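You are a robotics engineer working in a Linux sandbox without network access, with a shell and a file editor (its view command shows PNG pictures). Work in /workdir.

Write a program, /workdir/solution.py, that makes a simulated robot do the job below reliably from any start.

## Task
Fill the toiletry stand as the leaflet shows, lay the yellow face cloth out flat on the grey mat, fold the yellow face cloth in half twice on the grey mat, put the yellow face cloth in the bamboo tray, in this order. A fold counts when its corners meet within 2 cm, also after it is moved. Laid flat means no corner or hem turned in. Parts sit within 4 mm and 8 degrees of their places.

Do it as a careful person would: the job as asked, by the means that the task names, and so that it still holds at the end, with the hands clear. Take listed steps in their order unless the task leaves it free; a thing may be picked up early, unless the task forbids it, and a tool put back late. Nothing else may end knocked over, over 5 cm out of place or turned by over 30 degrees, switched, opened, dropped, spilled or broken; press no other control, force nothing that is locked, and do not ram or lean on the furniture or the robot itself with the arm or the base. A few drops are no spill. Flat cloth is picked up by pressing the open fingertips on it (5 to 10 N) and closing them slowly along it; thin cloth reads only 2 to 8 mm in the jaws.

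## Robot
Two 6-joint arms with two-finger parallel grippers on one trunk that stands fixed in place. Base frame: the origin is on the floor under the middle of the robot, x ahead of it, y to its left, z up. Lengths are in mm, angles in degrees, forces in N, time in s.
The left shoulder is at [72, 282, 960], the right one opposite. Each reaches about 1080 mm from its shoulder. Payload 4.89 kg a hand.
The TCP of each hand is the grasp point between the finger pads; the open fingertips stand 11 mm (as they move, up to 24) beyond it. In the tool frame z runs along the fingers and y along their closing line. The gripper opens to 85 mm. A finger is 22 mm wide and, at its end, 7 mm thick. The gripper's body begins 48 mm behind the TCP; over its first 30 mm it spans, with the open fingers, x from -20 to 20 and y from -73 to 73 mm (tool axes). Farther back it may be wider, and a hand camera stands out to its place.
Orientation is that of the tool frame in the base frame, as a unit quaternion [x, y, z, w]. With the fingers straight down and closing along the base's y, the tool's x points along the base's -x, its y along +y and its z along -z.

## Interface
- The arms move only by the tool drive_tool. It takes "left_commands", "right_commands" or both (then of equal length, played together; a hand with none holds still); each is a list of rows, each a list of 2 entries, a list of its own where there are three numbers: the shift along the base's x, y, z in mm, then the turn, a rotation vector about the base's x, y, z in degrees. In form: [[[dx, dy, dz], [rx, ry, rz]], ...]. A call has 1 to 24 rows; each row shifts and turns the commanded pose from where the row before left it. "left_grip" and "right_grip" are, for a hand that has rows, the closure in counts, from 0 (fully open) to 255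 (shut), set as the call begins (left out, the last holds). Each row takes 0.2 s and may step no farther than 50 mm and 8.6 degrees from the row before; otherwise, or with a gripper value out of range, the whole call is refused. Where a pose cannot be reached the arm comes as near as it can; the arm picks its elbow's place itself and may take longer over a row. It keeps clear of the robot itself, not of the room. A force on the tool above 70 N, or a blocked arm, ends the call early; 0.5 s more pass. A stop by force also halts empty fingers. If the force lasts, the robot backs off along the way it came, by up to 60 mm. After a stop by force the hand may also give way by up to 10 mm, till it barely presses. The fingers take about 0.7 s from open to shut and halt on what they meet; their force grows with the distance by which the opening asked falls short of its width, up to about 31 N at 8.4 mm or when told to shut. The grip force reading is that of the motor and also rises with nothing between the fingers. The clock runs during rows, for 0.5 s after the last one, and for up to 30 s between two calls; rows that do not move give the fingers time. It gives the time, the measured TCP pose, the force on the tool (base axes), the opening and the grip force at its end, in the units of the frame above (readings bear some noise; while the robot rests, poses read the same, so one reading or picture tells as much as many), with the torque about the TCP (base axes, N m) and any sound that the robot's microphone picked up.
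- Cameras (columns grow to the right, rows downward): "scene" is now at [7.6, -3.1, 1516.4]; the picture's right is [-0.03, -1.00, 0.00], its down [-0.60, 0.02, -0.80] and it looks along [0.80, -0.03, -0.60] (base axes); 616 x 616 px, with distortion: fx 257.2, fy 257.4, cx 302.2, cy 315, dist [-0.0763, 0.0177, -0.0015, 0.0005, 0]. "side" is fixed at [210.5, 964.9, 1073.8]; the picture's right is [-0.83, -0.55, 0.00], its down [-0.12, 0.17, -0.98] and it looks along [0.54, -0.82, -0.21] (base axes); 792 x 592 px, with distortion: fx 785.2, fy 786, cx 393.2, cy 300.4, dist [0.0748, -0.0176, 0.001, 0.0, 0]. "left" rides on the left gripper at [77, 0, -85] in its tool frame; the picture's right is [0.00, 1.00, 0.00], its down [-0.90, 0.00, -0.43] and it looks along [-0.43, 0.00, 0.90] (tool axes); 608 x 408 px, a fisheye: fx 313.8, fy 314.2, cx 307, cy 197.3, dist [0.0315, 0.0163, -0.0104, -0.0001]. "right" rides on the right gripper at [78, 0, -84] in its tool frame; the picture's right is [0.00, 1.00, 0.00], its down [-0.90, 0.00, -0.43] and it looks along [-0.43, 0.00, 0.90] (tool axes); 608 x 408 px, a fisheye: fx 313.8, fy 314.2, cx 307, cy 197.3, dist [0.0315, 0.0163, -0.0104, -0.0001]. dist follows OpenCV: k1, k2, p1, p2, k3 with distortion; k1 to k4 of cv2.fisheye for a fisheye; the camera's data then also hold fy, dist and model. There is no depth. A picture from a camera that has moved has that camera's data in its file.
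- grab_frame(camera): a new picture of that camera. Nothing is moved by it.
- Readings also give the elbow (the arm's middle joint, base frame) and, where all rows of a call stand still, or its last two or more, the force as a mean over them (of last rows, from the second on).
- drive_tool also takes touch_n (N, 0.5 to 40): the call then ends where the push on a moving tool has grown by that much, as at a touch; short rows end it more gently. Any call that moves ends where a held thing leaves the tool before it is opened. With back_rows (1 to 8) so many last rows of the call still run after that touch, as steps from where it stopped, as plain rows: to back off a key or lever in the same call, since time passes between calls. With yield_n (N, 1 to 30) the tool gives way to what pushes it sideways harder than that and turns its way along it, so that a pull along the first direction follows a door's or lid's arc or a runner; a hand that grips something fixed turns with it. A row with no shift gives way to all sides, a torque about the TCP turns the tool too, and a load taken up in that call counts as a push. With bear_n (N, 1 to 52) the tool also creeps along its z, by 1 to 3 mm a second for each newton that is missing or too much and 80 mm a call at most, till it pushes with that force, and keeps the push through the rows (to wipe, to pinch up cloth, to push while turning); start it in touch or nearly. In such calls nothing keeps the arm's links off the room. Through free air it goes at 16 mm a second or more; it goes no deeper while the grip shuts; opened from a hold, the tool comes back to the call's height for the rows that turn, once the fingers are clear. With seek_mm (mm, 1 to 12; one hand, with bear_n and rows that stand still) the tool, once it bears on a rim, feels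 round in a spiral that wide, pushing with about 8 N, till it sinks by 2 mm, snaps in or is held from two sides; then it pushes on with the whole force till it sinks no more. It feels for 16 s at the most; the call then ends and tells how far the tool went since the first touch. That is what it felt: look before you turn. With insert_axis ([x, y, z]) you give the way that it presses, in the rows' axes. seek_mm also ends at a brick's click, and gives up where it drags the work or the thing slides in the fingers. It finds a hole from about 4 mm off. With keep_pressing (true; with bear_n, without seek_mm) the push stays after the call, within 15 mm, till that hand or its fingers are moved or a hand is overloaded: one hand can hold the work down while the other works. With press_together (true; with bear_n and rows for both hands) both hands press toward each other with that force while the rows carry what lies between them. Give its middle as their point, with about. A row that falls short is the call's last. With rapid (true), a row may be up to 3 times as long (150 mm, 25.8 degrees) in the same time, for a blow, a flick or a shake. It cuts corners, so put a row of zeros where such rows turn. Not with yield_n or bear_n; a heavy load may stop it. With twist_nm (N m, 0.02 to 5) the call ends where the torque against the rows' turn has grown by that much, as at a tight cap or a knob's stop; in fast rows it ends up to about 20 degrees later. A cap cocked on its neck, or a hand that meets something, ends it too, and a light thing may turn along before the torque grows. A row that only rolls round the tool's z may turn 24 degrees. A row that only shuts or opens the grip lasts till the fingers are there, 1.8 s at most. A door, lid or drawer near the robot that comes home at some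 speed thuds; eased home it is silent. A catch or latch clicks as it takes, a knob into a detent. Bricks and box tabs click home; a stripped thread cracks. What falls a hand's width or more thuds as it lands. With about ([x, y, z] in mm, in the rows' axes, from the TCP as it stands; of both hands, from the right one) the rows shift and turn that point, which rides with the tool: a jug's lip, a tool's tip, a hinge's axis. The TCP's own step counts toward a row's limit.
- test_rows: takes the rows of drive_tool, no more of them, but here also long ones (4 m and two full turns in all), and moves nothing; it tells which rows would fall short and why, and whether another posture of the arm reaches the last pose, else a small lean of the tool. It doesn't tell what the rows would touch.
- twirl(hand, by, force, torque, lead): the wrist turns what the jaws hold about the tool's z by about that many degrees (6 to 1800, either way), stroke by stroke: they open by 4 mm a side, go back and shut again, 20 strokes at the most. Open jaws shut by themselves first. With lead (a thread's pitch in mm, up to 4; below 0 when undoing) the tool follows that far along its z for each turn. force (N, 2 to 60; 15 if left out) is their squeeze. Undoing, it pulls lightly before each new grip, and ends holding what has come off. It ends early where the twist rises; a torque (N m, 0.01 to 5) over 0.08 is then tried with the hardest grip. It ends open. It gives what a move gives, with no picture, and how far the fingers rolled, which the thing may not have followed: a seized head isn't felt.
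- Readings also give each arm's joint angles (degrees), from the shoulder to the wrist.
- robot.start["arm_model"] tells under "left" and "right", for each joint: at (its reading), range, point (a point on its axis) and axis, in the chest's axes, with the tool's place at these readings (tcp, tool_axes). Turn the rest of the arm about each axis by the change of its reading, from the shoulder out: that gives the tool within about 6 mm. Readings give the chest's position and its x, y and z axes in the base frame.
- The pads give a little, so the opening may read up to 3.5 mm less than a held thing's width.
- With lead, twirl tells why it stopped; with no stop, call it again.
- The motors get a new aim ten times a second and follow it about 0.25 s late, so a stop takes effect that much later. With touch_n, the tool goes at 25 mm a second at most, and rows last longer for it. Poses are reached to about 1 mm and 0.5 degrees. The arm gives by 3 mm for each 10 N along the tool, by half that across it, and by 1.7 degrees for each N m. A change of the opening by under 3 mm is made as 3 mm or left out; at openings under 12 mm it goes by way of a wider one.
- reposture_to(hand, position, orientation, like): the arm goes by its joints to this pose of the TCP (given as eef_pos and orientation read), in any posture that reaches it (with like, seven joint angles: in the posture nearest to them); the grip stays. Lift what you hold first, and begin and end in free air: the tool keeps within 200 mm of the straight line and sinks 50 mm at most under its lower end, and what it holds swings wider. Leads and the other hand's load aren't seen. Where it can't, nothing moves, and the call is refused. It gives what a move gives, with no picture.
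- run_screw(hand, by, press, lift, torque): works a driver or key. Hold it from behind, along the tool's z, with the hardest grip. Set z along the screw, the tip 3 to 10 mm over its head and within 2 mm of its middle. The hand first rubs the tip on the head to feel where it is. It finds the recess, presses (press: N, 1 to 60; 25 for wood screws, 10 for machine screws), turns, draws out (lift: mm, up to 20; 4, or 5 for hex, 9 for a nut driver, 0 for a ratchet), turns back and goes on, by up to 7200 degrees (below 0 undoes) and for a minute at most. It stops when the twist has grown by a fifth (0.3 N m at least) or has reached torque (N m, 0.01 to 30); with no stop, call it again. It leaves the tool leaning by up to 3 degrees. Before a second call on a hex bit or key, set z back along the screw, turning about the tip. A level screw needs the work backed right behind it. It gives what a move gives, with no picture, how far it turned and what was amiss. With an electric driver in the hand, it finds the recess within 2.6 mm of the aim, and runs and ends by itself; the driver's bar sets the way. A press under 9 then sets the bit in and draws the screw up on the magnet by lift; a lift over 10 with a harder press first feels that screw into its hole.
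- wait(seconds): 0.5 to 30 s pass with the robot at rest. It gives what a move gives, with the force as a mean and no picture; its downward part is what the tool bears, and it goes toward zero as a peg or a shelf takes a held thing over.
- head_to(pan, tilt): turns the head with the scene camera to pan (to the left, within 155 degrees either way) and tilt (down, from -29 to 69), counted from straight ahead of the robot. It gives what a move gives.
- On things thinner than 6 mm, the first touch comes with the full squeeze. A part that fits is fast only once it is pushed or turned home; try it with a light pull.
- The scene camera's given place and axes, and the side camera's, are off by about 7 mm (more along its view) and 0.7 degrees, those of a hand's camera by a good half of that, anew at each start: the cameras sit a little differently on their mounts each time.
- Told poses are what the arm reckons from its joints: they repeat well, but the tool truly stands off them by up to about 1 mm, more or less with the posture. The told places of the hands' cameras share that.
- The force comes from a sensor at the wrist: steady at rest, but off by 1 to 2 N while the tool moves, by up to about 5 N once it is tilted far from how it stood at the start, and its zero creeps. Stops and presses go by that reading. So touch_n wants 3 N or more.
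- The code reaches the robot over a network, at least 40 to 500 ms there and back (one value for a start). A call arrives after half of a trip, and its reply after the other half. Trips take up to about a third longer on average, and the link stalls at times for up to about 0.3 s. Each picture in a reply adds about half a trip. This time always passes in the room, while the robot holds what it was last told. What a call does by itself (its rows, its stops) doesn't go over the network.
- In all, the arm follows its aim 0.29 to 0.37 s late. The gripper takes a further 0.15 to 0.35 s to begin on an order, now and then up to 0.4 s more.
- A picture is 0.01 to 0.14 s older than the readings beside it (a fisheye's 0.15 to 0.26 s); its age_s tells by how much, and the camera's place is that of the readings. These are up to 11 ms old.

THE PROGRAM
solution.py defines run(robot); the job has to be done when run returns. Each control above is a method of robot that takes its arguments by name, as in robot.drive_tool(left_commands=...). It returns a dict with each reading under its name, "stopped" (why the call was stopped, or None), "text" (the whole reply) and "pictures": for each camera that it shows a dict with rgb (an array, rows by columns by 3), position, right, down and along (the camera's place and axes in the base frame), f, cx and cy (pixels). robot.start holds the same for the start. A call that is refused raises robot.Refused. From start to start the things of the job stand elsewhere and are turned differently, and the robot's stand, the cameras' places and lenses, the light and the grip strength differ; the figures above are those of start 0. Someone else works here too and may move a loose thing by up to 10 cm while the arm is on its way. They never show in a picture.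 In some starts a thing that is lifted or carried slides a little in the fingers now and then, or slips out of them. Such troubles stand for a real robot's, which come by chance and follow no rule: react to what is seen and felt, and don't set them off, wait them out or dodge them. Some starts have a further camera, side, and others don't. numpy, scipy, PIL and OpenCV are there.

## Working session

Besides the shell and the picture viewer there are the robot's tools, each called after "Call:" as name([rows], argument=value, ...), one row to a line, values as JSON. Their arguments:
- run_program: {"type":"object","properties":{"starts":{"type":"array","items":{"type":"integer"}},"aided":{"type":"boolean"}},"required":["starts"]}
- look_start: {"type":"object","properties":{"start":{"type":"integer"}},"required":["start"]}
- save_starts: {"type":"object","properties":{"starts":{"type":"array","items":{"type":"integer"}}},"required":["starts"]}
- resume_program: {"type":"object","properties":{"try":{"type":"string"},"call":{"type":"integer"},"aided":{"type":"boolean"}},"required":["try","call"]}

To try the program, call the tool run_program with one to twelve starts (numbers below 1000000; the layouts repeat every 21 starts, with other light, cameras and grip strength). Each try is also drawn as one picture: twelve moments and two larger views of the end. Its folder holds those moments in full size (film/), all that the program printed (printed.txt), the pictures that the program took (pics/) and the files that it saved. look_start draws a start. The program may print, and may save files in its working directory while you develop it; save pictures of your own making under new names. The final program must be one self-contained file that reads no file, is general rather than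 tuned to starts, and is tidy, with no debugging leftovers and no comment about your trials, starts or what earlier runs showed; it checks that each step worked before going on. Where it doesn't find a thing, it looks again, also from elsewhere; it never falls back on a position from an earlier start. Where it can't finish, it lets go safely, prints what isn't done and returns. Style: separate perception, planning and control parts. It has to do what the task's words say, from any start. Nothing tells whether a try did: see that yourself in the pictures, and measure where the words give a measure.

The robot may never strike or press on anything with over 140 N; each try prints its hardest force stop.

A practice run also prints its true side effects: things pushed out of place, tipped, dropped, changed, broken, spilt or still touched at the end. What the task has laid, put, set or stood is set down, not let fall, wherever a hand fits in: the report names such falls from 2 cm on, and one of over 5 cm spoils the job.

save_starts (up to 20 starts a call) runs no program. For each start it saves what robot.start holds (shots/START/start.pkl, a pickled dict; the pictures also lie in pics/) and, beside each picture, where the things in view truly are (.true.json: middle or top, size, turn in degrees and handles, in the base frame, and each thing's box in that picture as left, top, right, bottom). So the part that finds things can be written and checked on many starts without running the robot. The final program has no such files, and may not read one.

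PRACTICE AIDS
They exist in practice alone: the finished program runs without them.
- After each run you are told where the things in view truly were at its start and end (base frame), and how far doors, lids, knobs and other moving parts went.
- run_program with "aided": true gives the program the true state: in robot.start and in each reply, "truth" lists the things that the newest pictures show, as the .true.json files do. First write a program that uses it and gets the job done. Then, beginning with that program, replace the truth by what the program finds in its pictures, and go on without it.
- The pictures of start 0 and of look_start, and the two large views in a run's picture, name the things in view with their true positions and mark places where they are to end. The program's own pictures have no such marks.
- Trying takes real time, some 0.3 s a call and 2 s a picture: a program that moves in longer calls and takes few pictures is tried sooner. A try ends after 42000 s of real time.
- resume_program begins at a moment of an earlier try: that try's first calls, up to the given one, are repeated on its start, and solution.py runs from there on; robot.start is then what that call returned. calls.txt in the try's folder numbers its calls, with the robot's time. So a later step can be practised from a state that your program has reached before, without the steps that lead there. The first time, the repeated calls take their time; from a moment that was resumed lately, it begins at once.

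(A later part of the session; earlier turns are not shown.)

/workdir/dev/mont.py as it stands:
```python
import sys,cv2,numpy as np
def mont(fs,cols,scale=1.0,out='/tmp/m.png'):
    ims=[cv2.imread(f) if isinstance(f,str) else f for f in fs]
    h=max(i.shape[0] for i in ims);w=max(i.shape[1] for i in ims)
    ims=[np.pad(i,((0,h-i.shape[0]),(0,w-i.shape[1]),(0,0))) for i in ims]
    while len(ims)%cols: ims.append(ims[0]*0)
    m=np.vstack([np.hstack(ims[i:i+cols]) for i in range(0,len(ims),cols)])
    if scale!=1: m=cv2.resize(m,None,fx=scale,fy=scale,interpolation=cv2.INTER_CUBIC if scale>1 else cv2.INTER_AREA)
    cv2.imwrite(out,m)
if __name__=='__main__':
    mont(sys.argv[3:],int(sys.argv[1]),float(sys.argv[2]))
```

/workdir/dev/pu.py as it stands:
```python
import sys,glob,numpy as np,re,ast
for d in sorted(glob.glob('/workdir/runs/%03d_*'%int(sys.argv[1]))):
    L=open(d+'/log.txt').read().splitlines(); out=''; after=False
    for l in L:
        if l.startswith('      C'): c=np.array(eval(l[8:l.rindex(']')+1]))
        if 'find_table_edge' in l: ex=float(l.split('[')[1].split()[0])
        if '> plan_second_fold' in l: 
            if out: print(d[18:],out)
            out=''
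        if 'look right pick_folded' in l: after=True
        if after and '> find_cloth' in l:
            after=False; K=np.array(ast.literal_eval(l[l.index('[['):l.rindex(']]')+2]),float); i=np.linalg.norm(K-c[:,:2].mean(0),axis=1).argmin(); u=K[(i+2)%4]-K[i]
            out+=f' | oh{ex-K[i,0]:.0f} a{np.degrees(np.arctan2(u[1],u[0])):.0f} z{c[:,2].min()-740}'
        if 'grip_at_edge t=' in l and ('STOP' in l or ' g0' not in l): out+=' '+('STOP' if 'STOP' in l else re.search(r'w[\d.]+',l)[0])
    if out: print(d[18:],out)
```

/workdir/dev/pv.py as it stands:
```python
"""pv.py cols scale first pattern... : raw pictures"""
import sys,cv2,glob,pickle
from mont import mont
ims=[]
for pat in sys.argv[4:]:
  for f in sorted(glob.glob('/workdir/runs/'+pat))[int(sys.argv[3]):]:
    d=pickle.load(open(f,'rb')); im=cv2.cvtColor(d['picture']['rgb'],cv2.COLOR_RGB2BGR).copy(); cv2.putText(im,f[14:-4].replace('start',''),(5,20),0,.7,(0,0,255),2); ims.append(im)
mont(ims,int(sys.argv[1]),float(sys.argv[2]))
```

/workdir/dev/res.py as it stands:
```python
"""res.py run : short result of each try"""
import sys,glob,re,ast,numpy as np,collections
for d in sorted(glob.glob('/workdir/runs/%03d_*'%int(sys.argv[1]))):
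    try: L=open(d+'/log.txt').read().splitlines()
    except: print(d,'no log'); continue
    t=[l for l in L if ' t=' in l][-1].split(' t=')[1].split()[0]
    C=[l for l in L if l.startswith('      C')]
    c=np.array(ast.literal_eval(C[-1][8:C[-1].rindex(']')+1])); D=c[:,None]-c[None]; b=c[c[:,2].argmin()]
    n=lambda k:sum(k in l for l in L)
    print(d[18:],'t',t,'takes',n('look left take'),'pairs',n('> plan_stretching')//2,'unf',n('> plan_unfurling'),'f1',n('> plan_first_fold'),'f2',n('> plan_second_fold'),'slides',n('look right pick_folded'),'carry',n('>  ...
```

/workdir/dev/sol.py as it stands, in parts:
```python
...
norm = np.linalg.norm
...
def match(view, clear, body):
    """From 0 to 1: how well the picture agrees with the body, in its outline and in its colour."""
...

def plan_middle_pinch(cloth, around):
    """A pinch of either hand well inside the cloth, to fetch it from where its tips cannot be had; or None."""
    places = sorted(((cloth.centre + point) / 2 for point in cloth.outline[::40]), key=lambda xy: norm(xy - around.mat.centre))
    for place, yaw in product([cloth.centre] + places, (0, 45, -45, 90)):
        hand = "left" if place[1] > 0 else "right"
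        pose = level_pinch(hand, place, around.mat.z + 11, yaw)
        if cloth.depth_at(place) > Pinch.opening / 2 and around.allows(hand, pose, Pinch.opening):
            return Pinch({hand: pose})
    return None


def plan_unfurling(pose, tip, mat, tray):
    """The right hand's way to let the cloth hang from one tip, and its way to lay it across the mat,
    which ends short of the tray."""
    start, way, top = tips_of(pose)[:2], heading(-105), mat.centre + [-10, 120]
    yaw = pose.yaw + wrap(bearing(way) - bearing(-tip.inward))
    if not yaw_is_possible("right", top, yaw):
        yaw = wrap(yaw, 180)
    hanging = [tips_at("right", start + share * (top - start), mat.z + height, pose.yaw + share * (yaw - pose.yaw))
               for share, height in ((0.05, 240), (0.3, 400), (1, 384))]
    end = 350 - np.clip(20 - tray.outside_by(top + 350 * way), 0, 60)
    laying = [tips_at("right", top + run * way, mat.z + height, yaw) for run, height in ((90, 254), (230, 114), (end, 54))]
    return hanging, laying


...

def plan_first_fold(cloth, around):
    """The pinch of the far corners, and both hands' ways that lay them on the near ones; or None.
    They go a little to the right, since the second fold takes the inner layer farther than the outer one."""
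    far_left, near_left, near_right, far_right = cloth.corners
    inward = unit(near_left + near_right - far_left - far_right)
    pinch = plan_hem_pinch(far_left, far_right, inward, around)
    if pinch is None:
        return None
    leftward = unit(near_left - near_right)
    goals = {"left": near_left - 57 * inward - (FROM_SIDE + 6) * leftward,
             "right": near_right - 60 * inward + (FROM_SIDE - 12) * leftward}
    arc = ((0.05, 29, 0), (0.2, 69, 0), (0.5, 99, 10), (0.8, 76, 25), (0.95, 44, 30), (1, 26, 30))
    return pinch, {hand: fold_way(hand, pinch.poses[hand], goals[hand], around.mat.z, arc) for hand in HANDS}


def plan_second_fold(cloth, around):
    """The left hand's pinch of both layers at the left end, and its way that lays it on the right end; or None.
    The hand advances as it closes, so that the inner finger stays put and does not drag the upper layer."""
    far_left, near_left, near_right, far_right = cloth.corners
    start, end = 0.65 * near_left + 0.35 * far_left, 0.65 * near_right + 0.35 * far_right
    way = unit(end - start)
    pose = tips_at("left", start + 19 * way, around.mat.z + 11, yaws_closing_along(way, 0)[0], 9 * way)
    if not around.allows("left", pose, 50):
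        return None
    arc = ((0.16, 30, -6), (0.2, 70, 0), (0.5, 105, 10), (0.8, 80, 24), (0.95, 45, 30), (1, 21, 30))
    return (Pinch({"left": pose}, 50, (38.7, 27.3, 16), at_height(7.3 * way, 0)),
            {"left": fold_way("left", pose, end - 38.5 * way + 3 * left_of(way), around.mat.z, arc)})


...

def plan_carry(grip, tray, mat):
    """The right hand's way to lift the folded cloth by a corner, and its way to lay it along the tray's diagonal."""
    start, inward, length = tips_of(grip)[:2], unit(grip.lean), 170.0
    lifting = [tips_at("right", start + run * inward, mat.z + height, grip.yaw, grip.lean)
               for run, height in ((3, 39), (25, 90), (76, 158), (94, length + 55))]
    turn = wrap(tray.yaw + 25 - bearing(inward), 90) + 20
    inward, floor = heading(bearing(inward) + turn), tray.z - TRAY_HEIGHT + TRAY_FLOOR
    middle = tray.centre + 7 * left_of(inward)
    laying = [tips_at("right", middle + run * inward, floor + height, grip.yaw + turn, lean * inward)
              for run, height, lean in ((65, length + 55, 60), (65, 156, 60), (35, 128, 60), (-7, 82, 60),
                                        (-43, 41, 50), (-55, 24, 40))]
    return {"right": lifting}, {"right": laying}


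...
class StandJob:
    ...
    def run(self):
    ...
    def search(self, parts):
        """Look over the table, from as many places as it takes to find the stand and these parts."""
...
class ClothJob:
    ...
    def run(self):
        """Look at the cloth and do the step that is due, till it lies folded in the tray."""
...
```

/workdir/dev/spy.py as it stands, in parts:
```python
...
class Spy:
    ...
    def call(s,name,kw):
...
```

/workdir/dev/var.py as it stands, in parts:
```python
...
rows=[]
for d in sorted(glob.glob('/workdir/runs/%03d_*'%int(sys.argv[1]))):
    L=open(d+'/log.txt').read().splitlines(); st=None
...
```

```bash
cd /workdir/dev; python3 res.py 70; python3 stages.py 70 > /tmp/st.txt; tail -4 /tmp/st.txt; grep -n -B4 -A6 "T toiletry" ../runs/070_start77/log.txt | cut -c1-190 | head -40
```

```text
start57 t 1924 takes 6 pairs 24 unf 7 f1 6 f2 3 slides 5 carry 2 xy 13 3d 19 [[7, -3, 4], [5, -8, 9], [1, 4, 19]] ['Done: the stand is filled, and the folded cloth lies in the tray.']
start60 t 561 takes 6 pairs 2 unf 1 f1 1 f2 1 slides 1 carry 1 xy 15 3d 22 [[5, -13, 5], [-6, -11, 8], [-3, 0, 21]] ['Done: the stand is filled, and the folded cloth lies in the tray.']
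start61 t 1473 takes 6 pairs 14 unf 5 f1 4 f2 2 slides 2 carry 1 xy 13 3d 23 [[9, -9, 2], [3, -6, 10], [11, -5, 20]] ['Done: the stand is filled, and the folded cloth lies in the tray.']
start62 t 924 takes 6 pairs 5 unf 4 f1 1 f2 1 slides 1 carry 1 xy 14 3d 23 [[3, -12, 4], [-3, -14, 9], [-2, 0, 23]] ['Done: the stand is filled, and the folded cloth lies in the tray.']
start64 t 830 takes 6 pairs 5 unf 2 f1 2 f2 2 slides 2 carry 2 xy 11 3d 17 [[5, -10, 4], [5, -8, 10], [2, 0, 17]] ['Done: the stand is filled, and the folded cloth lies in the tray.']
start66 t 585 takes 7 pairs 2 unf 1 f1 1 f2 1 slides 1 carry 1 xy 17 3d 23 [[8, -15, 5], [-1, -8, 8], [5, -5, 22]] ['Done: the stand is filled, and the folded cloth lies in the tray.']
start72 t 565 takes 7 pairs 2 unf 1 f1 1 f2 1 slides 1 carry 1 xy 14 3d 19 [[-1, -11, 5], [-3, -13, 11], [-1, 1, 19]] ['Done: the stand is filled, and the folded cloth lies in the tray.']
start75 t 635 takes 6 pairs 2 unf 1 f1 1 f2 1 slides 1 carry 1 xy 13 3d 21 [[9, -9, 6], [2, -9, 10], [6, 3, 20]] ['Done: the stand is filled, and the folded cloth lies in the tray.']
start77 t 624 takes 7 pairs 2 unf 1 f1 1 f2 1 slides 1 carry 1 xy 16 3d 21 [[2, -9, 6], [2, -14, 11], [2, 2, 21]] ['Done: the stand is filled, and the folded cloth lies in the tray.']
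start78 t 963 takes 7 pairs 10 unf 3 f1 2 f2 1 slides 1 carry 1 xy 18 3d 28 [[2, 1, 6], [2, -2, 22], [2, 16, 23]] ['Done: the stand is filled, and the folded cloth lies in the tray.']
start79 t 896 takes 7 pairs 7 unf 3 f1 2 f2 1 slides 1 carry 1 xy 15 3d 23 [[4, -3, 5], [-3, -3, 9], [-2, 11, 20]] ['Done: the stand is filled, and the folded cloth lies in the tray.']
start80 t 1072 takes 7 pairs 8 unf 5 f1 2 f2 2 slides 2 carry 2 xy 12 3d 19 [[7, -10, 4], [-2, -4, 8], [7, -4, 17]] ['Done: the stand is filled, and the folded cloth lies in the tray.']
half 23 mean [[-7.8, -12.2, 9.7], [7.0, -8.8, 7.0]] sd [[3.6, 5.3, 4.3], [4.5, 3.9, 3.2]]
fold2 17 mean [[4.8, -7.9, 5.1], [1.2, -9.1, 10.9], [7.1, -2.3, 20.7]] sd [[2.7, 3.4, 1.0], [1.6, 4.1, 2.5], [3.7, 4.9, 3.0]]
push 19 mean [[2.2, -8.9, 8.3], [-3.2, -9.9, 13.4], [-2.2, -2.4, 26.6]] sd [[2.9, 4.0, 4.3], [2.8, 3.4, 5.3], [6.2, 5.8, 7.9]]
tray 15 mean [[5.5, -8.5, 4.9], [-0.5, -6.7, 10.8], [2.7, 1.8, 20.5]] sd [[3.4, 4.1, 1.3], [2.8, 5.9, 3.5], [4.3, 6.2, 3.0]]
151-      T shampoo bottle [747.0, 342.0, 828.0] tilt 0
152-[101] look left move_and_watch
153-   > find_in_hand Body(shampoo bottle, [748.1 342.5 785.7], [ 0. -0.  1.], 0.00)
154-[102] move_and_watch t=209 L[729.4 165.3 831. ] y-21 l[0 1] F[ 1  7 -1] w28.8 g33
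155:      T toiletry stand [786.0, 116.0, 751.0] tilt 0
156-      T shampoo bottle [728.0, 166.0, 792.0] tilt 1
157-      T shower gel bottle [791.0, 115.0, 788.0] tilt 0
158-      T lotion bottle [846.0, 116.0, 789.0] tilt 0
159-      T tooth mug [907.0, 115.0, 783.0] tilt 0
160-[103] look left move_and_watch
161-   > find_in_hand Body(shampoo bottle, [729.2 166.1 749.9], [ 0. -0.  1.], 0.00)
```

```bash
cd /workdir/dev; cat > gaps.py <<'E'
"""gaps.py run.. : the sequence of judgements, with seen / true gaps"""
import sys,glob,re,ast,numpy as np
for r in sys.argv[1:]:
  for d in sorted(glob.glob('/workdir/runs/%03d_*'%int(r))):
    out=[]; c=None; pos=None; hand=None
    for l in open(d+'/log.txt'):
        if l.startswith('      C'): c=np.array(ast.literal_eval(l[8:l.rindex(']')+1]))
        m=re.search(r'look (\w+) gap_at',l)
        if m: hand=m[1]
        if '> find_corner_gap' in l:
            s=float(l.split()[2]); t='?'
            if c is not None:
                q=c[:,:2]
                if np.ptp(q,axis=0).max()>150: q=q[np.argsort(q[:,1])][2:] if hand=='left' else q[np.argsort(q[:,1])][:2]
                t='%.0f'%np.linalg.norm(q[:,None]-q,axis=2).max()
            out.append(f'{s:.0f}/{t}')
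        for k,v in (('plan_unfurling','u'),('plan_corner_pair Pinch','p'),('plan_first_fold','F1'),('plan_second_fold','F2'),('look right pick_folded','push'),('plan_carry','CARRY'),('judge_folded False','x'),('judge_unmoved False','MOVED'),('plan_middle','m')):
            if k in l: out.append(v)
    print(d[18:],' '.join(out))
E
python3 gaps.py 70
```

```text
start57 u p F1 24/21 p p p u p F1 11/9 6/6 F2 13/13 push push push x u u p p p u p p F1 p F1 12/14 24/24 p p p u p F1 15/13 4/7 F2 13/14 push CARRY 22/21 u p p p F1 10/14 7/5 F2 11/13 push CARRY 14/13
start60 u p F1 17/14 12/12 F2 10/12 push CARRY 12/15
start61 u p F1 23/20 p p p u p p p F1 17/17 21/21 p p F1 13/11 12/9 F2 10/12 push x u u p u p F1 19/18 12/11 F2 10/20 push CARRY 5/13
start62 u p u p u u p F1 18/18 13/13 F2 8/13 push CARRY 17/14
start64 u p p F1 13/11 14/11 F2 14/16 push CARRY 21/19 u p p F1 14/12 5/9 F2 7/13 push CARRY 12/11
start66 u p F1 19/17 15/14 F2 8/14 push CARRY 11/17
start72 u p F1 18/17 5/7 F2 12/13 push CARRY 15/14
start75 u p F1 13/11 10/10 F2 10/11 push CARRY 14/13
start77 u p F1 15/14 4/8 F2 14/13 push CARRY 17/16
start78 u p p p F1 22/20 p p p u u p p F1 17/18 3/1 F2 17/18 push CARRY 18/18
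start79 u u p F1 20/18 p p p u p F1 11/9 8/7 F2 12/13 push CARRY 14/15
start80 u p F1 20/19 16/16 F2 13/16 push CARRY 19/17 u u u p u p F1 20/18 13/11 F2 11/16 push CARRY 11/12
```

```bash
cd /workdir/runs/070_start77; sed -n 140,200p log.txt | cut -c1-200; cat /workdir/dev/src/52_stand.py
```

```text
[93] look left is_seated
   > fit_stand (Rect([777.4 166.8], 3.58, [318.  72.], 761.95), 1.00)
   > find_seated Body(shower gel bottle, [782.3 166.6 746. ], [0. 0. 1.], 16.00)
[94] inspect t=193 L[748.8 343.4 900.6] y-7 l[0 0] F[-1  1  0] w85.1 g0
[95] look left inspect
[96] take t=196 L[748.5 343.4 845.4] y-7 l[0 0] F[-1  0  0] w56.0 g0
[97] look left take
   > find_again Body(shampoo bottle, [748.3 342.3 740. ], [0. 0. 1.], 0.00)
[98] take t=201 L[748.5 342.1 785.1] y-6 l[0 0] F[ 0  1 -1] w56.0 g0 touch_n=8
[99] take t=203 L[748.5 342.1 785.3] y-6 l[0 0] F[0 0 0] w29.4 g33
[100] move_and_watch t=205 L[748.3 342.3 831. ] y-7 l[0 0] F[ 0  0 -2] w29.4 g33
      T shampoo bottle [747.0, 342.0, 828.0] tilt 0
[101] look left move_and_watch
   > find_in_hand Body(shampoo bottle, [748.1 342.5 785.7], [ 0. -0.  1.], 0.00)
[102] move_and_watch t=209 L[729.4 165.3 831. ] y-21 l[0 1] F[ 1  7 -1] w28.8 g33
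      T toiletry stand [786.0, 116.0, 751.0] tilt 0
      T shampoo bottle [728.0, 166.0, 792.0] tilt 1
      T shower gel bottle [791.0, 115.0, 788.0] tilt 0
      T lotion bottle [846.0, 116.0, 789.0] tilt 0
      T tooth mug [907.0, 115.0, 783.0] tilt 0
[103] look left move_and_watch
   > find_in_hand Body(shampoo bottle, [729.2 166.1 749.9], [ 0. -0.  1.], 0.00)
   > fit_stand (Rect([776.9 152. ], -10.61, [318.  72.], 761.95), 0.05)
[104] put_back t=212 L[728.7 163.2 909.2] y-21 l[0 0] F[ 0  1 -1] w28.8 g32
      T shampoo bottle [727.0, 164.0, 870.0] tilt 1
[105] put_back t=215 L[748.4 343.  909.1] y-7 l[0 0] F[ 0  0 -1] w28.8 g33
      T shampoo bottle [747.0, 343.0, 870.0] tilt 1
[106] put_back t=220 L[748.8 342.9 821.5] y-6 l[0 0] F[0 0 0] w28.8 g33 touch_n=4 STOP row 20 (left hand): touch
      T shampoo bottle [748.0, 343.0, 783.0] tilt 1
[107] let_go t=221 L[748.8 342.8 821.5] y-6 l[0 0] F[-1  1  0] w44.2 g0
[108] let_go t=224 L[749.1 342.6 909.9] y-6 l[0 0] F[ 0  0 -1] w44.2 g0
[109] search t=227 L[ 674.6  230.6 1103. ] y-0 l[0 0] F[0 1 0] w85.1 g0
[110] look left search
   > fit_stand (Rect([787.7 114.8], -0.14, [318.  72.], 761.95), 0.99)
   > fit_stand (Rect([787.7 114.8], -0.17, [318.  72.], 761.95), 0.99)
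   > find_seated Body(mug, [907.  115.6 746. ], [0. 0. 1.], 16.00)
   > find_seated Body(lotion bottle, [847.  115.3 746. ], [0. 0. 1.], 16.00)
   > find_seated Body(shower gel bottle, [791.7 115.3 746. ], [0. 0. 1.], 16.00)
   > fit_stand (Rect([788.1 114.7], 179.86, [318.  72.], 761.95), 0.54)
   > fit_stand (Rect([788.1 114.8], 179.86, [318.  72.], 761.95), 0.54)
   > find_seated None
   > find_seated None
   > find_seated None
   > find_stand Rect([787.7 114.8], -0.17, [318.  72.], 761.95)
[111] search t=230 L[ 786.   300.1 1103.4] y-0 l[0 0] F[0 1 0] w85.1 g0
[112] look left search
[113] inspect t=234 L[747.9 343.6 900.1] y-6 l[0 0] F[0 0 0] w85.1 g0
[114] look left inspect
[115] take t=238 L[748.3 342.7 845.9] y-7 l[0 0] F[-1  1  0] w56.0 g0
[116] look left take
   > find_again Body(shampoo bottle, [747.9 342.4 740. ], [0. 0. 1.], 0.00)
[117] take t=242 L[748.4 341.6 785.1] y-6 l[0 0] F[0 1 0] w56.0 g0 touch_n=8
[118] take t=244 L[748.4 341.6 785.3] y-6 l[0 0] F[-1  0  2] w28.8 g33
[119] move_and_watch t=246 L[748.  341.3 830.9] y-7 l[0 0] F[ 0  1 -2] w28.8 g33
      T shampoo bottle [747.0, 342.0, 828.0] tilt 0
[120] look left move_and_watch
   > find_in_hand Body(shampoo bottle, [747.2 342.1 785.6], [ 0. -0.  1.], 0.00)
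[121] move_and_watch t=250 L[738.9 114.  830.7] y-24 l[0 0] F[-1  1 -1] w28.8 g33
      T shampoo bottle [738.0, 115.0, 828.0] tilt 0
[122] look left move_and_watch
   > find_in_hand Body(shampoo bottle, [738.5 115.  785.4], [ 0. -0.  1.], 0.00)


class StandJob:
    """Puts the parts in the stand in the leaflet's order."""

    HAND, ATTEMPTS = "left", 10
    LOOKOUTS = ((-110, 330, 360), (0, 400, 360), (-120, 440, 250), (70, 440, 250), (70, 240, 250), (-120, 240, 250),
                (-110, 10, 375), (-30, 600, 300))

    def __init__(self, place):
        self.place, self.arms = place, place.arms
        self.area = place.region(45, 320, (540, 1000))
        self.safe_height = place.table_z + 170
        self.stand, self.filled, self.loose = None, [], {}
        self.held = None

    def run(self):
        self.search(LEAFLET_ORDER)
        for part in LEAFLET_ORDER:
            if not any(self.transfer(part) for _ in range(self.ATTEMPTS)):
                raise Trouble(f"the {part.name} does not get into the stand")
            self.filled.append(part)
            del self.loose[part]
        self.arms.travel({self.HAND: parking_pose(self.HAND)}, self.safe_height)

    def others(self, part):
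        return ([body for other, body in self.loose.items() if other is not part]
                + [seated(other, self.stand) for other in self.filled])

    def view_from(self, pose, opening=FULL_OPENING):
        self.arms.travel({self.HAND: pose}, self.safe_height, opening)
        return self.arms.look(self.HAND)

    def search(self, parts):
        """Look over the table, from as many places as it takes to find the stand and these parts."""
        stand, matches = None, {}
        for count, lookout in enumerate(self.LOOKOUTS, 1):
            view = self.view_from(self.place.above_mat(*lookout))
            stand = stand or find_stand(view, self.area, self.filled)
            for part in parts:
                body, quality = find_part(view, part, self.area, stand)
                if body and quality > matches.get(part, 0):
                    self.loose[part], matches[part] = body, quality
            if stand and len(matches) == len(parts) and count >= 2:
                self.stand = stand
                return
        raise Trouble("not to be seen: " + ", ".join(["the stand"] * (not stand)
                                                     + [f"the {p.name}" for p in parts if p not in matches]))

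    def plan(self, body):
        return plan_transfer(self.HAND, body, seated(body.part, self.stand), self.others(body.part), self.stand)

    def inspect(self, part):
        """Look at a part and its neighbours from above it. Gives the part, or None if it is not there."""
        if part not in self.loose:
            self.search([part])
        place = self.loose[part].middle
        view = self.view_from(self.plan(standing(part, place, self.place.table_z)).grasp.up(115))
        for other, body in list(self.loose.items()):
            if norm(body.middle - place) < 200:
                near = Rect(body.middle[:2], 0.0, np.array([270.0, 270.0]), self.place.level_at(body.middle))
                seen, quality = find_part(view, other, near, self.stand)
                if seen and (other is part or quality > SURE_MATCH):
                    self.loose[other] = seen
                elif other is part:
                    del self.loose[part]
                    return None
        return self.loose[part]

    def stand_up(self, body):
        """Take a part that lies or leans, and set it down on the mat, upright if the hand can turn it so far."""
        spot = self.place.above_mat(-50, 40, 0).pos
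        grasp, opening, goal = plan_righting(self.HAND, body, spot, self.others(body.part), self.stand)
        self.arms.travel({self.HAND: grasp.up(60)}, self.safe_height, opening)
        self.arms.go(self.HAND, grasp, step=5, touch_n=6, settle=1)
        self.arms.set_opening([self.HAND], 0)
        if self.holds(body.part) and not self.arms.travel({self.HAND: goal.up(35)}, self.safe_height + 20):
            self.arms.go(self.HAND, goal.up(-15), step=3, touch_n=4)
            self.loose[body.part] = body.carried(grasp, goal)
        self.let_go(body.part)

    def transfer(self, part):
        """One attempt to get a part into its place. Says whether it is there."""
        body = self.inspect(part)
        if body is None:
            return False
        if body.tilt > UPRIGHT:
            self.stand_up(body)
            return False
        if norm(body.foot - seated(part, self.stand).foot) < 3:
            return True
        transfer = self.plan(body)
        inserted = self.take(body, transfer) and self.carry(transfer) and self.insert(transfer.place_yaw)
        if self.held and not inserted:
            self.put_back(body, transfer.grasp.yaw)
        self.let_go(part)
        if inserted and self.is_seated(part):
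            return True
        del self.loose[part]
        return False

    def holds(self, part):
        narrowest = min(radius for _, radius in part.profile + part.cap)
        return 2 * narrowest - 6 < self.arms.opening(self.HAND) < 2 * part.radius + 4

    def take(self, body, transfer):
        """Grasp the part. Says whether it is between the fingers."""
        view = self.view_from(transfer.grasp.up(60), transfer.opening)
        seen = find_again(view, body, self.others(body.part))
        if seen is None or norm(seen.foot - body.foot) > 8:
            return False
        grasp = transfer.grasp.moved(seen.foot - body.foot)
        if self.arms.go(self.HAND, grasp.up(55), grasp, step=5, touch_n=8, settle=1):
            return False
        self.arms.set_opening([self.HAND], 0)
        self.held = seen if self.holds(body.part) else None
        return self.held is not None

    def move_held(self, foot, yaw, **options):
        """Take the held part's foot to a place. Says whether the part is still held."""
        if self.held:
            before = self.arms.pose(self.HAND)
            self.arms.go(self.HAND, placing_pose(before, self.held, foot, yaw), **options)
            self.held = self.held.carried(before, self.arms.pose(self.HAND)) if self.holds(self.held.part) else None
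        return self.held is not None

    def move_and_watch(self, foot, yaw):
        """move_held through free air, then look how the part sits. Gives the view, or None if it sits badly."""
        if not self.move_held(foot, yaw, step=22, settle=2):
            return None
        view = self.arms.look(self.HAND)
        seen = find_in_hand(view, self.held)
        self.held = seen or self.held
        return view if seen else None

    def carry(self, transfer):
        """Bring the held part just over its place, and find the stand anew from there. Says whether that worked."""
        part = self.held.part
        goal = seated(part, self.stand)
        height = carry_height(self.held, goal, self.others(part), self.stand)
        for foot, yaw in ((at_height(self.held.foot, height), transfer.grasp.yaw),
                          (at_height(goal.foot, height), transfer.place_yaw),
                          (goal.foot + UP * (part.sinks + 20), transfer.place_yaw)):
            view = self.move_and_watch(foot, yaw)
            if view is None:
                return False
            if foot[2] == height and norm(foot[:2] - goal.foot[:2]) > 1:
                continue
            stand, fit = fit_stand(view, self.stand, self.filled, [self.held], goal.foot[:2])
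            if fit < GOOD_FIT:
                return False
        self.stand = stand
        return True

    def insert(self, yaw):
        """Lower the part into its hole; where it lands on the rim, try a little to the side. Says whether it sank in."""
        part = self.held.part
        seat = seated(part, self.stand).foot
        for offset in tap_offsets():
            goal = seat + at_height(offset, 0)
            for _ in range(2):
                self.move_held(goal + UP * (part.sinks + 6), yaw, settle=1)
            if not self.move_held(goal - 8 * UP, yaw, step=2.5, touch_n=4):
                return False
            if self.held.foot[2] > seat[2] + 3:
                before = self.arms.pose(self.HAND)
                self.arms.bear([self.HAND], 10, rows=8, yield_n=2)
                self.held = self.held.carried(before, self.arms.pose(self.HAND))
            if self.held.foot[2] < seat[2] + part.sinks / 2:
                self.move_held(at_height(self.held.foot, seat[2] - 8), yaw, step=2.5, touch_n=4)
                return True
            if not self.move_and_watch(at_height(self.held.foot, seat[2] + part.sinks + 20), yaw):
                return False
        return False

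    def put_back(self, origin, yaw):
        """Set the held part down where it stood, allowing for its hanging lower than is thought."""
        height = carry_height(self.held, origin, self.others(origin.part), self.stand) + origin.part.height / 2
        self.move_held(at_height(self.held.foot, height), self.arms.pose(self.HAND).yaw, step=22)
        self.move_held(at_height(origin.foot, height), yaw, step=22, settle=1)
        self.move_held(origin.foot - 10 * UP, yaw, step=5, touch_n=4)

    def let_go(self, part):
        """Open the fingers a little and rise clear."""
        self.arms.set_opening([self.HAND], max(release_opening(part), self.arms.opening(self.HAND)))
        self.held, pose = None, self.arms.pose(self.HAND)
        self.arms.go(self.HAND, pose.up(40), pose.at(at_height(pose.pos, max(self.safe_height, pose.pos[2] + 40))),
                     step=25, settle=2)

    def is_seated(self, part):
        view = self.arms.look(self.HAND)
        self.stand, _ = fit_stand(view, self.stand, self.filled + [part], (), seated(part, self.stand).foot[:2])
        in_front = [body for body in self.others(part) if body.part.hole < part.hole]
        return find_seated(view, part, self.stand, in_front) is not None
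```

```bash
cd /workdir/dev; cat > sl.py <<'E'
"""slides of held parts, from what the hand camera saw"""
import re,sys,glob,numpy as np
for r in sys.argv[1:]:
  for f in sorted(glob.glob(f'/workdir/runs/{r}_*/log.txt')):
    z=None; last=None; out=[]; n=0
    for l in open(f):
        m=re.match(r'\[(\d+)\] (\w+) t=(\d+) L\[\s*([\d.-]+)\s+([\d.-]+)\s+([\d.-]+)\s*\].*F\[([^\]]*)\] w([\d.]+)',l)
        if m:
            z=float(m[6]); call=m; 
            if m[2]=='take': last=None; n=0
            if 'held thing left' in l and m[2] in('move_and_watch','insert','put_back'): out.append(f'LOST[{m[1]}]{m[2]}#{n} t{m[3]}')
        m=re.search(r'find_in_hand Body\(([\w ]+), \[\s*([\d.-]+)\s+([\d.-]+)\s+([\d.-]+)',l)
        if m:
            d=z-float(m[4]); n+=1
            ref=last if last is not None else {'mug':46,'soap dish':43,'soap':30}.get(m[1],46)
            if abs(d-ref)>4: out.append(f'{m[1].split()[0]}[{call[1]}]#{n} t{call[3]} {d-ref:.0f}mm F{call[7].split()}'.replace("'",""))
            last=d
        if 'find_in_hand None' in l: out.append(f'unseen[{call[1]}]#{n+1} w{call[8]}')
    if out: print(f[14:-8],'; '.join(out))
E
python3 sl.py 047 048 049 050 051 070; grep -n -A14 "^def carry_height" src/30_plan_parts.py;  grep -n -A8 "^def placing_pose" src/30_plan_parts.py
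```

```text
048_start21 soap[114]#1 t222 -5mm F[0, 1, -1]
048_start22 lotion[64]#3 t130 22mm F[0, 0, 0]; soap[114]#1 t226 -5mm F[0, 0, -1]
048_start23 lotion[166]#2 t275 14mm F[0, 0, -1]
048_start25 lotion[62]#2 t147 5mm F[0, 1, -1]; lotion[64]#3 t150 26mm F[0, 0, 0]; shampoo[98]#2 t222 30mm F[0, 0, 0]; shampoo[100]#3 t225 -10mm F[1, -1, -1]; soap[114]#1 t256 -5mm F[1, 0, -2]
048_start35 lotion[64]#3 t119 23mm F[-1, 0, 0]; shower[82]#3 t148 5mm F[-1, 0, 0]; soap[118]#1 t206 -5mm F[0, 0, -1]
048_start36 lotion[70]#2 t134 36mm F[0, 0, 0]; lotion[72]#3 t136 24mm F[0, -1, 0]; shampoo[108]#3 t196 21mm F[-1, -1, 0]; soap[122]#1 t219 -5mm F[-1, 0, -1]; soap[124]#2 t223 4mm F[-1, 0, -1]
048_start38 LOST[98]move_and_watch#1 t189
049_start42 soap[234]#1 t443 -5mm F[0, 0, -1]
049_start44 soap[221]#1 t454 -4mm F[0, 0, -2]
049_start45 soap[185]#2 t335 -6mm F[0, 0, -1]
049_start46 shampoo[204]#1 t466 26mm F[0, 0, -1]; soap[223]#1 t500 -5mm F[0, 0, -2]
049_start47 LOST[42]move_and_watch#0 t81; soap[157]#1 t274 -5mm F[0, 0, -1]
051_start21 soap[128]#1 t248 -5mm F[0, 1, -2]
051_start22 soap[118]#1 t234 -5mm F[0, 0, -1]
051_start23 LOST[80]move_and_watch#0 t159; soap[165]#1 t342 -4mm F[0, 0, -1]; LOST[184]move_and_watch#0 t374
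051_start25 soap[118]#1 t264 -5mm F[1, -1, -1]
051_start26 soap[132]#1 t241 -5mm F[0, 0, -1]
051_start27 soap[118]#1 t209 -5mm F[0, 0, -1]
051_start28 soap[119]#1 t216 -5mm F[0, 1, -1]
051_start29 soap[118]#1 t212 -5mm F[1, 0, -2]
051_start30 soap[120]#1 t212 -5mm F[0, 0, -1]
051_start31 soap[118]#1 t208 -5mm F[0, 0, -2]
051_start38 soap[118]#1 t228 -5mm F[0, 0, -2]
070_start57 soap[120]#2 t207 -5mm F[0, 0, -1]
070_start60 soap[118]#1 t226 -4mm F[0, 0, -1]
070_start61 soap[118]#1 t230 -5mm F[-1, 0, -1]
070_start62 soap[122]#3 t258 -4mm F[-1, 0, -1]
070_start64 soap[120]#2 t213 -5mm F[1, 0, 0]
070_start66 soap[128]#1 t248 -5mm F[0, 0, -1]
070_start72 soap[118]#1 t225 -4mm F[-1, 0, -1]
070_start75 soap[118]#1 t262 -5mm F[0, 0, -1]
070_start77 shampoo[102]#2 t209 36mm F[1, 7, -1]; soap[138]#1 t280 -5mm F[0, 0, -2]
070_start78 soap[130]#1 t229 -5mm F[0, 0, -1]
070_start79 soap[118]#1 t217 -4mm F[0, 0, -1]
070_start80 soap[119]#1 t216 -5mm F[0, 0, -2]
129:def carry_height(body, goal, others, stand):
130-    """How high the foot has to be for the straight way to the goal."""
131-    way = np.linspace(body.foot[:2], goal.foot[:2], 40)
132-    tops = [other.top for other in others
133-            if norm(way - other.middle[:2], axis=1).min() < body.part.radius + other.part.radius + 21]
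134-    return max([stand.z] + tops) + CARRY_MARGIN
135-
136-
137-def tap_offsets():
138-    """Where to try a part on its hole, the likeliest first."""
139-    rings = [radius * heading(np.arange(count) * 360 / count + turn)
140-             for radius, count, turn in ((1.7, 4, 0), (2.6, 4, 45), (3.6, 8, 0))]
141-    return np.concatenate([[[0, 0]], *rings])
64:def placing_pose(pose, body, foot, yaw):
65-    """The pose in which a hand that holds the body has its foot at a place, after turning it about the vertical."""
66-    turn = heading(yaw - pose.yaw)
67-    turned = Pose(pose.pos, yaw, pose.lean[0] * turn + pose.lean[1] * left_of(turn))
68-    return turned.moved(foot - body.carried(pose, turned).foot)
69-
70-
71-def plan_transfer(hand, body, goal, others, stand):
72-    """The way to take a part and to set it in its place that best keeps the hand clear of all else."""
```

```bash
cd /workdir/runs; for s in 57 61; do echo == $s; awk '/plan_push/{if(!f){f=1}} f{print} /judge_folded False/{if(f) exit}' 070_start$s/log.txt | grep -v "locate_tray\|find_tray\|stand_aside" | cut -c1-170 | grep -v plan_push | head -52; done; cd ../dev; python3 pu.py 070 | head -20
```

```text
== 57
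   > plan_edge_grip None
[334] push t=706 R[871.1 -73.4 801.5] y3 l[22  1] F[0 1 1] w85.2 g0
[335] push t=709 R[871.2 -73.7 760.3] y3 l[22  1] F[-1  1  0] w85.2 g0 touch_n=4
[336] push t=714 R[746.2 -86.  758.6] y-47 l[ 15 -16] F[0 0 0] w85.2 g0
      C [[624, -91, 758], [630, -99, 743], [630, -105, 747], [625, -108, 751]] 0.18 805
[337] push t=716 R[755.  -95.  821.4] y-47 l[ 15 -16] F[0 1 0] w85.2 g0
      C [[624, -92, 760], [629, -99, 743], [630, -105, 747], [625, -108, 751]] 0.25 790
[340] pick_folded t=722 L[ 635.1  429.3 1041.2] y0 l[0 0] F[-1  0 -1] w85.2 g0 R[698.1 -35.4 976.2] y-0 l[0 0] F[0 0 1] w85.2 g0
[341] look right pick_folded
   > find_cloth Cloth([136.2 142.4] b6.7 w8.7 whole=True [[803, -36], [686, 24], [620, -106], [748, -163]])
   > judge_folded True
   > plan_edge_grip None
   > plan_edge_grip None
[342] push t=726 R[ 796.6 -105.5  801.3] y-23 l[20 -8] F[0 1 0] w85.2 g0
[343] push t=728 R[ 795.7 -105.7  760.5] y-23 l[20 -9] F[-1  1  0] w85.2 g0 touch_n=4
[344] push t=732 R[ 742.4 -103.2  759.1] y-44 l[ 16 -15] F[0 1 0] w85.2 g0
      C [[622, -91, 759], [629, -99, 743], [629, -105, 747], [623, -107, 750]] 0.2 810
[345] push t=733 R[ 751.3 -110.7  821.7] y-44 l[ 16 -15] F[0 1 0] w85.2 g0
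[348] pick_folded t=740 L[ 635.2  429.1 1042.2] y-0 l[0 0] F[ 0  0 -1] w85.2 g0 R[692.4 -54.  976.8] y0 l[0 0] F[0 0 0] w85.2 g0
[349] look right pick_folded
   > find_cloth Cloth([132.7 140.7] b7.4 w13.1 whole=True [[798, -40], [687, 24], [618, -104], [742, -163]])
   > judge_folded True
   > plan_edge_grip None
   > plan_edge_grip None
[350] push t=743 R[ 790.7 -106.8  801. ] y-25 l[20 -9] F[-1  1  0] w85.2 g0
[351] push t=746 R[ 791.  -106.8  760.3] y-24 l[20 -9] F[0 1 1] w85.2 g0 touch_n=4
[352] push t=749 R[ 738.8 -103.2  759.1] y-44 l[ 16 -15] F[0 1 0] w85.2 g0
      C [[619, -89, 759], [627, -99, 743], [627, -105, 746], [620, -106, 750]] 0.19 808
[353] push t=751 R[ 747.4 -111.2  822.1] y-44 l[ 16 -15] F[0 1 0] w85.2 g0
[356] pick_folded t=757 L[ 635.2  429.8 1041.6] y0 l[0 0] F[-1  0  0] w85.2 g0 R[689.3 -54.7 975.5] y-0 l[0 0] F[-1  0  1] w85.2 g0
[357] look right pick_folded
   > find_cloth Cloth([128.4 138.5] b8.8 w19.1 whole=True [[785, -46], [687, 25], [613, -103], [734, -165]])
   > judge_folded False
== 61
   > plan_edge_grip None
[416] push t=988 R[809.  -85.4 802.5] y3 l[22  1] F[0 2 2] w85.0 g0
[417] push t=991 R[809.  -85.2 760.7] y3 l[22  1] F[0 1 1] w85.0 g0 touch_n=4
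[418] push t=996 R[ 696.1 -103.5  760.3] y-47 l[ 15 -16] F[1 1 1] w85.0 g0
      C [[578, -125, 747], [579, -117, 743], [571, -109, 758], [570, -124, 751]] 0.22 813
[419] push t=998 R[ 705.  -112.2  823.6] y-47 l[ 15 -16] F[0 1 1] w85.0 g0
[422] pick_folded t=1005 L[ 584.3  429.1 1043.1] y-0 l[0 0] F[0 0 1] w85.3 g0 R[649.2 -52.  977.1] y0 l[0 0] F[0 0 1] w85.0 g0
[423] look right pick_folded
   > find_cloth Cloth([127.9  97.8] b4.6 w44.6 whole=True [[712, -84], [619, 18], [568, -123], [686, -121]])
   > judge_folded False
start57  | oh10 a21 z3 | oh12 a20 z3 | oh17 a18 z3
start57  | oh45 a5 z-11 w9.9
start57  | oh44 a3 z-14 w9.9
start60  | oh46 a4 z-20 w11.3
start61  | oh12 a15 z3
start61  | oh37 a6 z-6 w10.4
start62  | oh44 a5 z-19 w10.9
start64  | oh40 a2 z-9 w10.5
start64  | oh33 a16 z-2 w9.9
start66  | oh42 a8 z-17 w11.6
start72  | oh41 a6 z-17 w10.4
start75  | oh44 a4 z-15 w10.4
start77  | oh36 a14 z-11 w10.9
start78  | oh43 a4 z-12 w10.0
start79  | oh45 a6 z-10 w9.6
start80  | oh42 a8 z-12 w10.1
start80  | oh40 a6 z-4 w10.1
```

```bash
cd /workdir/dev; python3 pv.py 3 1.0 0 '070_start57/v331*' '070_start57/v341*' '070_start57/v357*' '070_start61/v413*' '070_start61/v423*' '070_start60/v*pick_folded*'; ls ../runs/070_start57/v33* ../runs/070_start61/v41*
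```

```text
../runs/070_start57/v331_locate_cloth.pkl
../runs/070_start57/v333_gap_at.pkl
../runs/070_start57/v339_locate_tray.pkl
../runs/070_start61/v413_locate_cloth.pkl
../runs/070_start61/v415_gap_at.pkl
```

View /tmp/m.png

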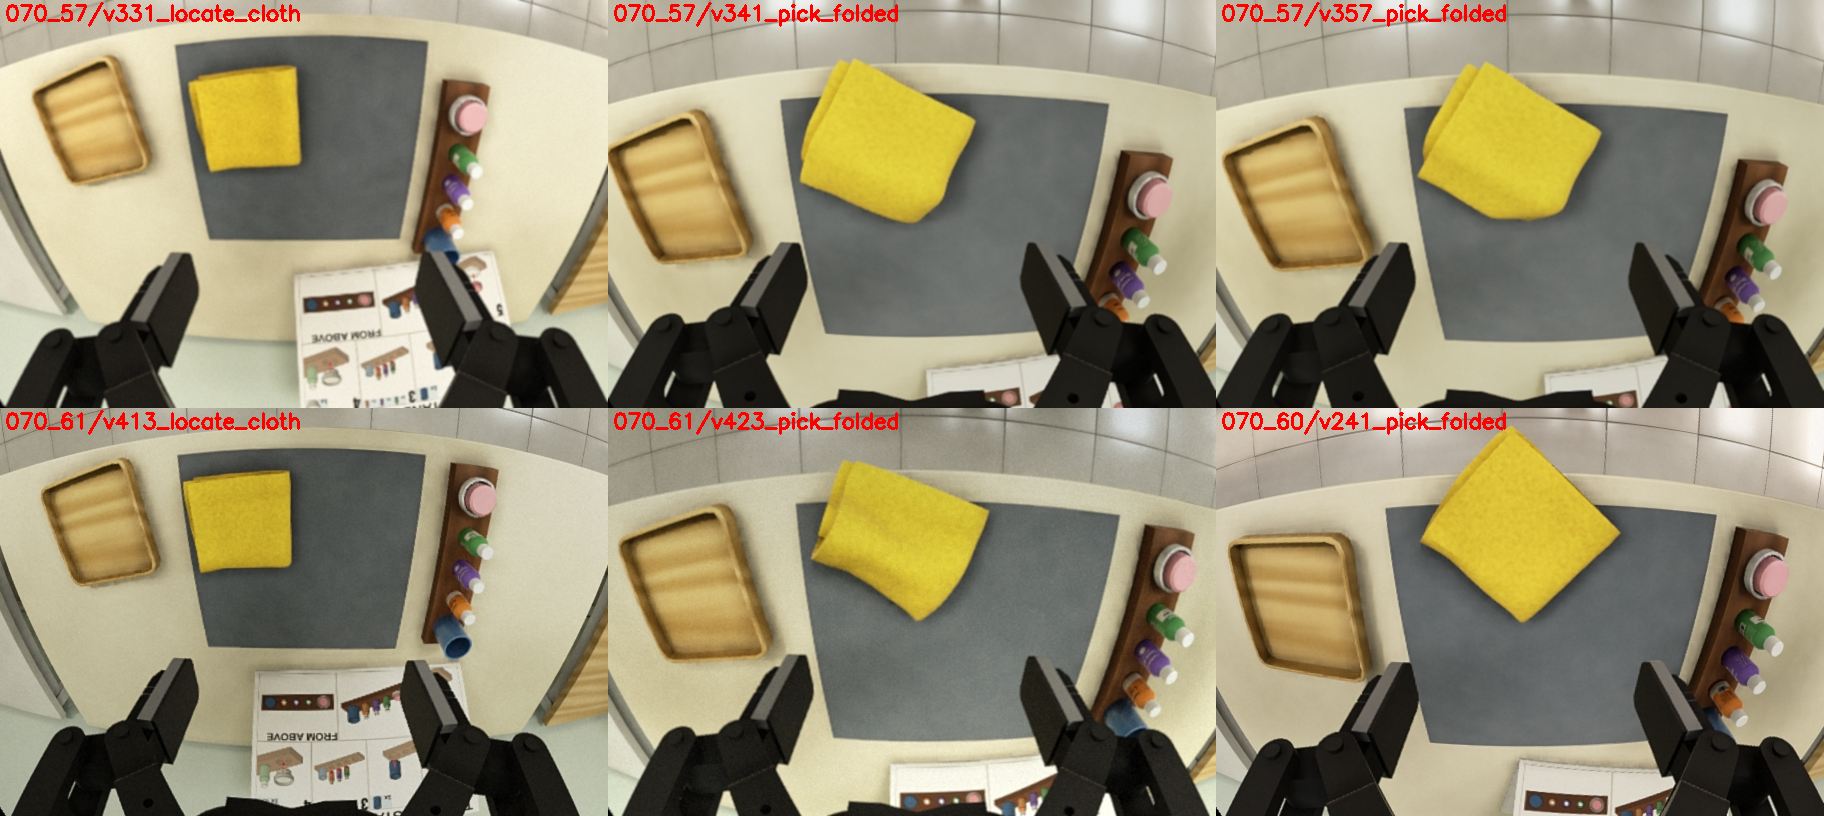

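```bash
cd /workdir/runs; for s in 66 72 78 79 80; do echo == $s; awk '/find_again/{n=$0; if(n ~ /None/ || p==$3) print NR": "n; p=$3}' 070_start$s/log.txt | cut -c1-150; done; echo; grep -n "find_again" 070_start66/log.txt | cut -c1-120
```

```text
== 66
50:    > find_again None
== 72
210:    > find_again None
== 78
204:    > find_again Body(soap dish, [694.9 561.5 740.1], [0. 0. 1.], 0.00)
== 79
210:    > find_again None
== 80
211:    > find_again None

50:   > find_again None
66:   > find_again Body(mug, [736.8 441.  740. ], [0. 0. 1.], 0.00)
98:   > find_again Body(lotion bottle, [959.  441.4 740. ], [0. 0. 1.], 0.00)
130:   > find_again Body(shower gel bottle, [830.6 439.1 740. ], [0. 0. 1.], 0.00)
162:   > find_again Body(shampoo bottle, [661.1 339.9 740. ], [0. 0. 1.], 0.00)
195:   > find_again Body(soap dish, [658.  423.6 740. ], [0. 0. 1.], 0.00)
227:   > find_again Body(soap, [766.  518.4 740. ], [0. 0. 1.], 0.00)
```

```bash
cd /workdir/runs; sed -n 42,66p 070_start66/log.txt | grep -v "fit_stand\|find_seated" | cut -c1-130; for s in 72 78 79 80; do echo == $s; n=$(grep -n "find_again" 070_start$s/log.txt | awk -F: '{a[NR]=$1; if($0 ~ /None/ || $0 ~ /694.9 561/) print $1}' | head -1); sed -n "$((n-8)),$((n+3))p" 070_start$s/log.txt | cut -c1-130; done
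```

```text
   > find_stand Rect([830.  259.6], -2.00, [318.  72.], 761.97)
[34] search t=76 L[ 784.7  400.3 1103. ] y-0 l[0 0] F[0 0 0] w85.3 g0
[35] look left search
[36] inspect t=80 L[757.2 390.7 898.5] y-2 l[4 0] F[0 0 0] w85.3 g0
[37] look left inspect
[38] take t=84 L[756.5 390.9 843.7] y-2 l[4 0] F[0 0 1] w77.2 g0
      T tooth mug [736.0, 441.0, 778.0] tilt 0
[39] look left take
   > find_again None
[40] let_go t=86 L[756.5 390.9 843.7] y-2 l[4 0] F[0 0 1] w77.2 g0
[41] let_go t=88 L[756.4 391.  909.2] y-2 l[4 0] F[0 0 0] w77.2 g0
[42] search t=91 L[ 675.8  330.6 1103.4] y-0 l[0 0] F[0 0 0] w85.3 g0
[43] look left search
   > find_stand Rect([829.9 259.7], -2.01, [318.  72.], 761.97)
[44] search t=94 L[ 785.6  400.2 1102.8] y0 l[0 0] F[0 0 0] w85.3 g0
[45] look left search
[46] inspect t=98 L[738.  441.9 899.3] y2 l[4 0] F[0 0 0] w85.3 g0
[47] look left inspect
[48] take t=101 L[736.6 441.2 843.4] y2 l[4 0] F[0 0 1] w77.2 g0
[49] look left take
   > find_again Body(mug, [736.8 441.  740. ], [0. 0. 1.], 0.00)
== 72
[130] look left is_seated
   > fit_stand (Rect([791.4 153.6], -4.78, [318.  72.], 761.45), 0.99)
   > find_seated Body(soap dish, [676.5 161.9 745.4], [0. 0. 1.], 16.00)
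[131] inspect t=246 L[740.6 308.5 882.8] y-9 l[0 0] F[-1  0  1] w84.8 g0
[132] look left inspect
[133] take t=249 L[739.8 308.4 827.9] y-9 l[0 0] F[-1  0  0] w70.8 g0
      T round guest soap [831.0, 297.0, 750.0] tilt 0
[134] look left take
   > find_again None
[135] let_go t=250 L[739.7 308.4 827.9] y-9 l[0 0] F[-1  0  0] w70.8 g0
[136] let_go t=252 L[739.4 308.6 909.9] y-9 l[0 0] F[-1  0  0] w70.8 g0
[137] search t=255 L[ 675.6  229.9 1102.3] y0 l[0 0] F[0 0 1] w84.8 g0
== 78
   > find_seated None
   > find_stand Rect([873.3 243.7], -0.29, [318.  72.], 762.13)
[122] search t=215 L[ 834.5  400.4 1103.3] y0 l[0 0] F[0 0 0] w85.2 g0
[123] look left search
[124] inspect t=219 L[694.3 563.5 893.4] y13 l[0 0] F[0 0 1] w85.2 g0
[125] look left inspect
[126] take t=221 L[695.6 561.5 838.1] y13 l[0 0] F[0 0 1] w85.2 g0
[127] look left take
   > find_again Body(soap dish, [694.9 561.5 740.1], [0. 0. 1.], 0.00)
[128] take t=225 L[694.8 561.8 778.3] y13 l[0 0] F[0 0 1] w85.2 g0 touch_n=8
[129] take t=227 L[694.8 561.9 778.4] y13 l[0 0] F[0 0 1] w56.8 g37
[130] move_and_watch t=229 L[694.6 561.7 823.7] y13 l[0 0] F[ 0  0 -1] w56.8 g38
== 79
[130] look left is_seated
   > fit_stand (Rect([829.2 240.6], -2.28, [318.  72.], 761.10), 1.00)
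   > find_seated Body(soap dish, [715.1 245.2 745.1], [0. 0. 1.], 16.00)
[131] inspect t=236 L[846.2 349.1 882.5] y-5 l[0 0] F[0 0 0] w85.2 g0
[132] look left inspect
[133] take t=239 L[844.9 348.9 828. ] y-5 l[0 0] F[-1  0  1] w71.2 g0
      T round guest soap [932.0, 392.0, 750.0] tilt 0
[134] look left take
   > find_again None
[135] let_go t=240 L[844.9 348.9 828.1] y-5 l[0 0] F[-1 -1  1] w71.2 g0
[136] let_go t=242 L[844.8 348.5 908.9] y-5 l[0 0] F[-1  0  0] w71.2 g0
[137] search t=246 L[ 674.6  330.5 1101.9] y0 l[0 0] F[0 0 0] w85.2 g0
== 80
[131] look left is_seated
   > fit_stand (Rect([813.7 344.6], 3.63, [318.  72.], 761.55), 1.00)
   > find_seated Body(soap dish, [698.6 337.  745.6], [0. 0. 1.], 16.00)
[132] inspect t=236 L[700.9 588.3 883.8] y15 l[0 0] F[0 0 0] w84.7 g0
[133] look left inspect
[134] take t=239 L[701.5 587.  827.5] y15 l[0 0] F[0 0 0] w70.8 g0
      T round guest soap [793.0, 559.0, 750.0] tilt 0
[135] look left take
   > find_again None
[136] let_go t=240 L[701.5 587.  827.6] y15 l[0 0] F[0 0 0] w70.8 g0
[137] let_go t=242 L[701.2 586.8 909.6] y15 l[0 0] F[ 0  0 -1] w70.8 g0
[138] search t=245 L[ 675.   430.3 1102.3] y-0 l[0 0] F[0 0 0] w84.7 g0
```

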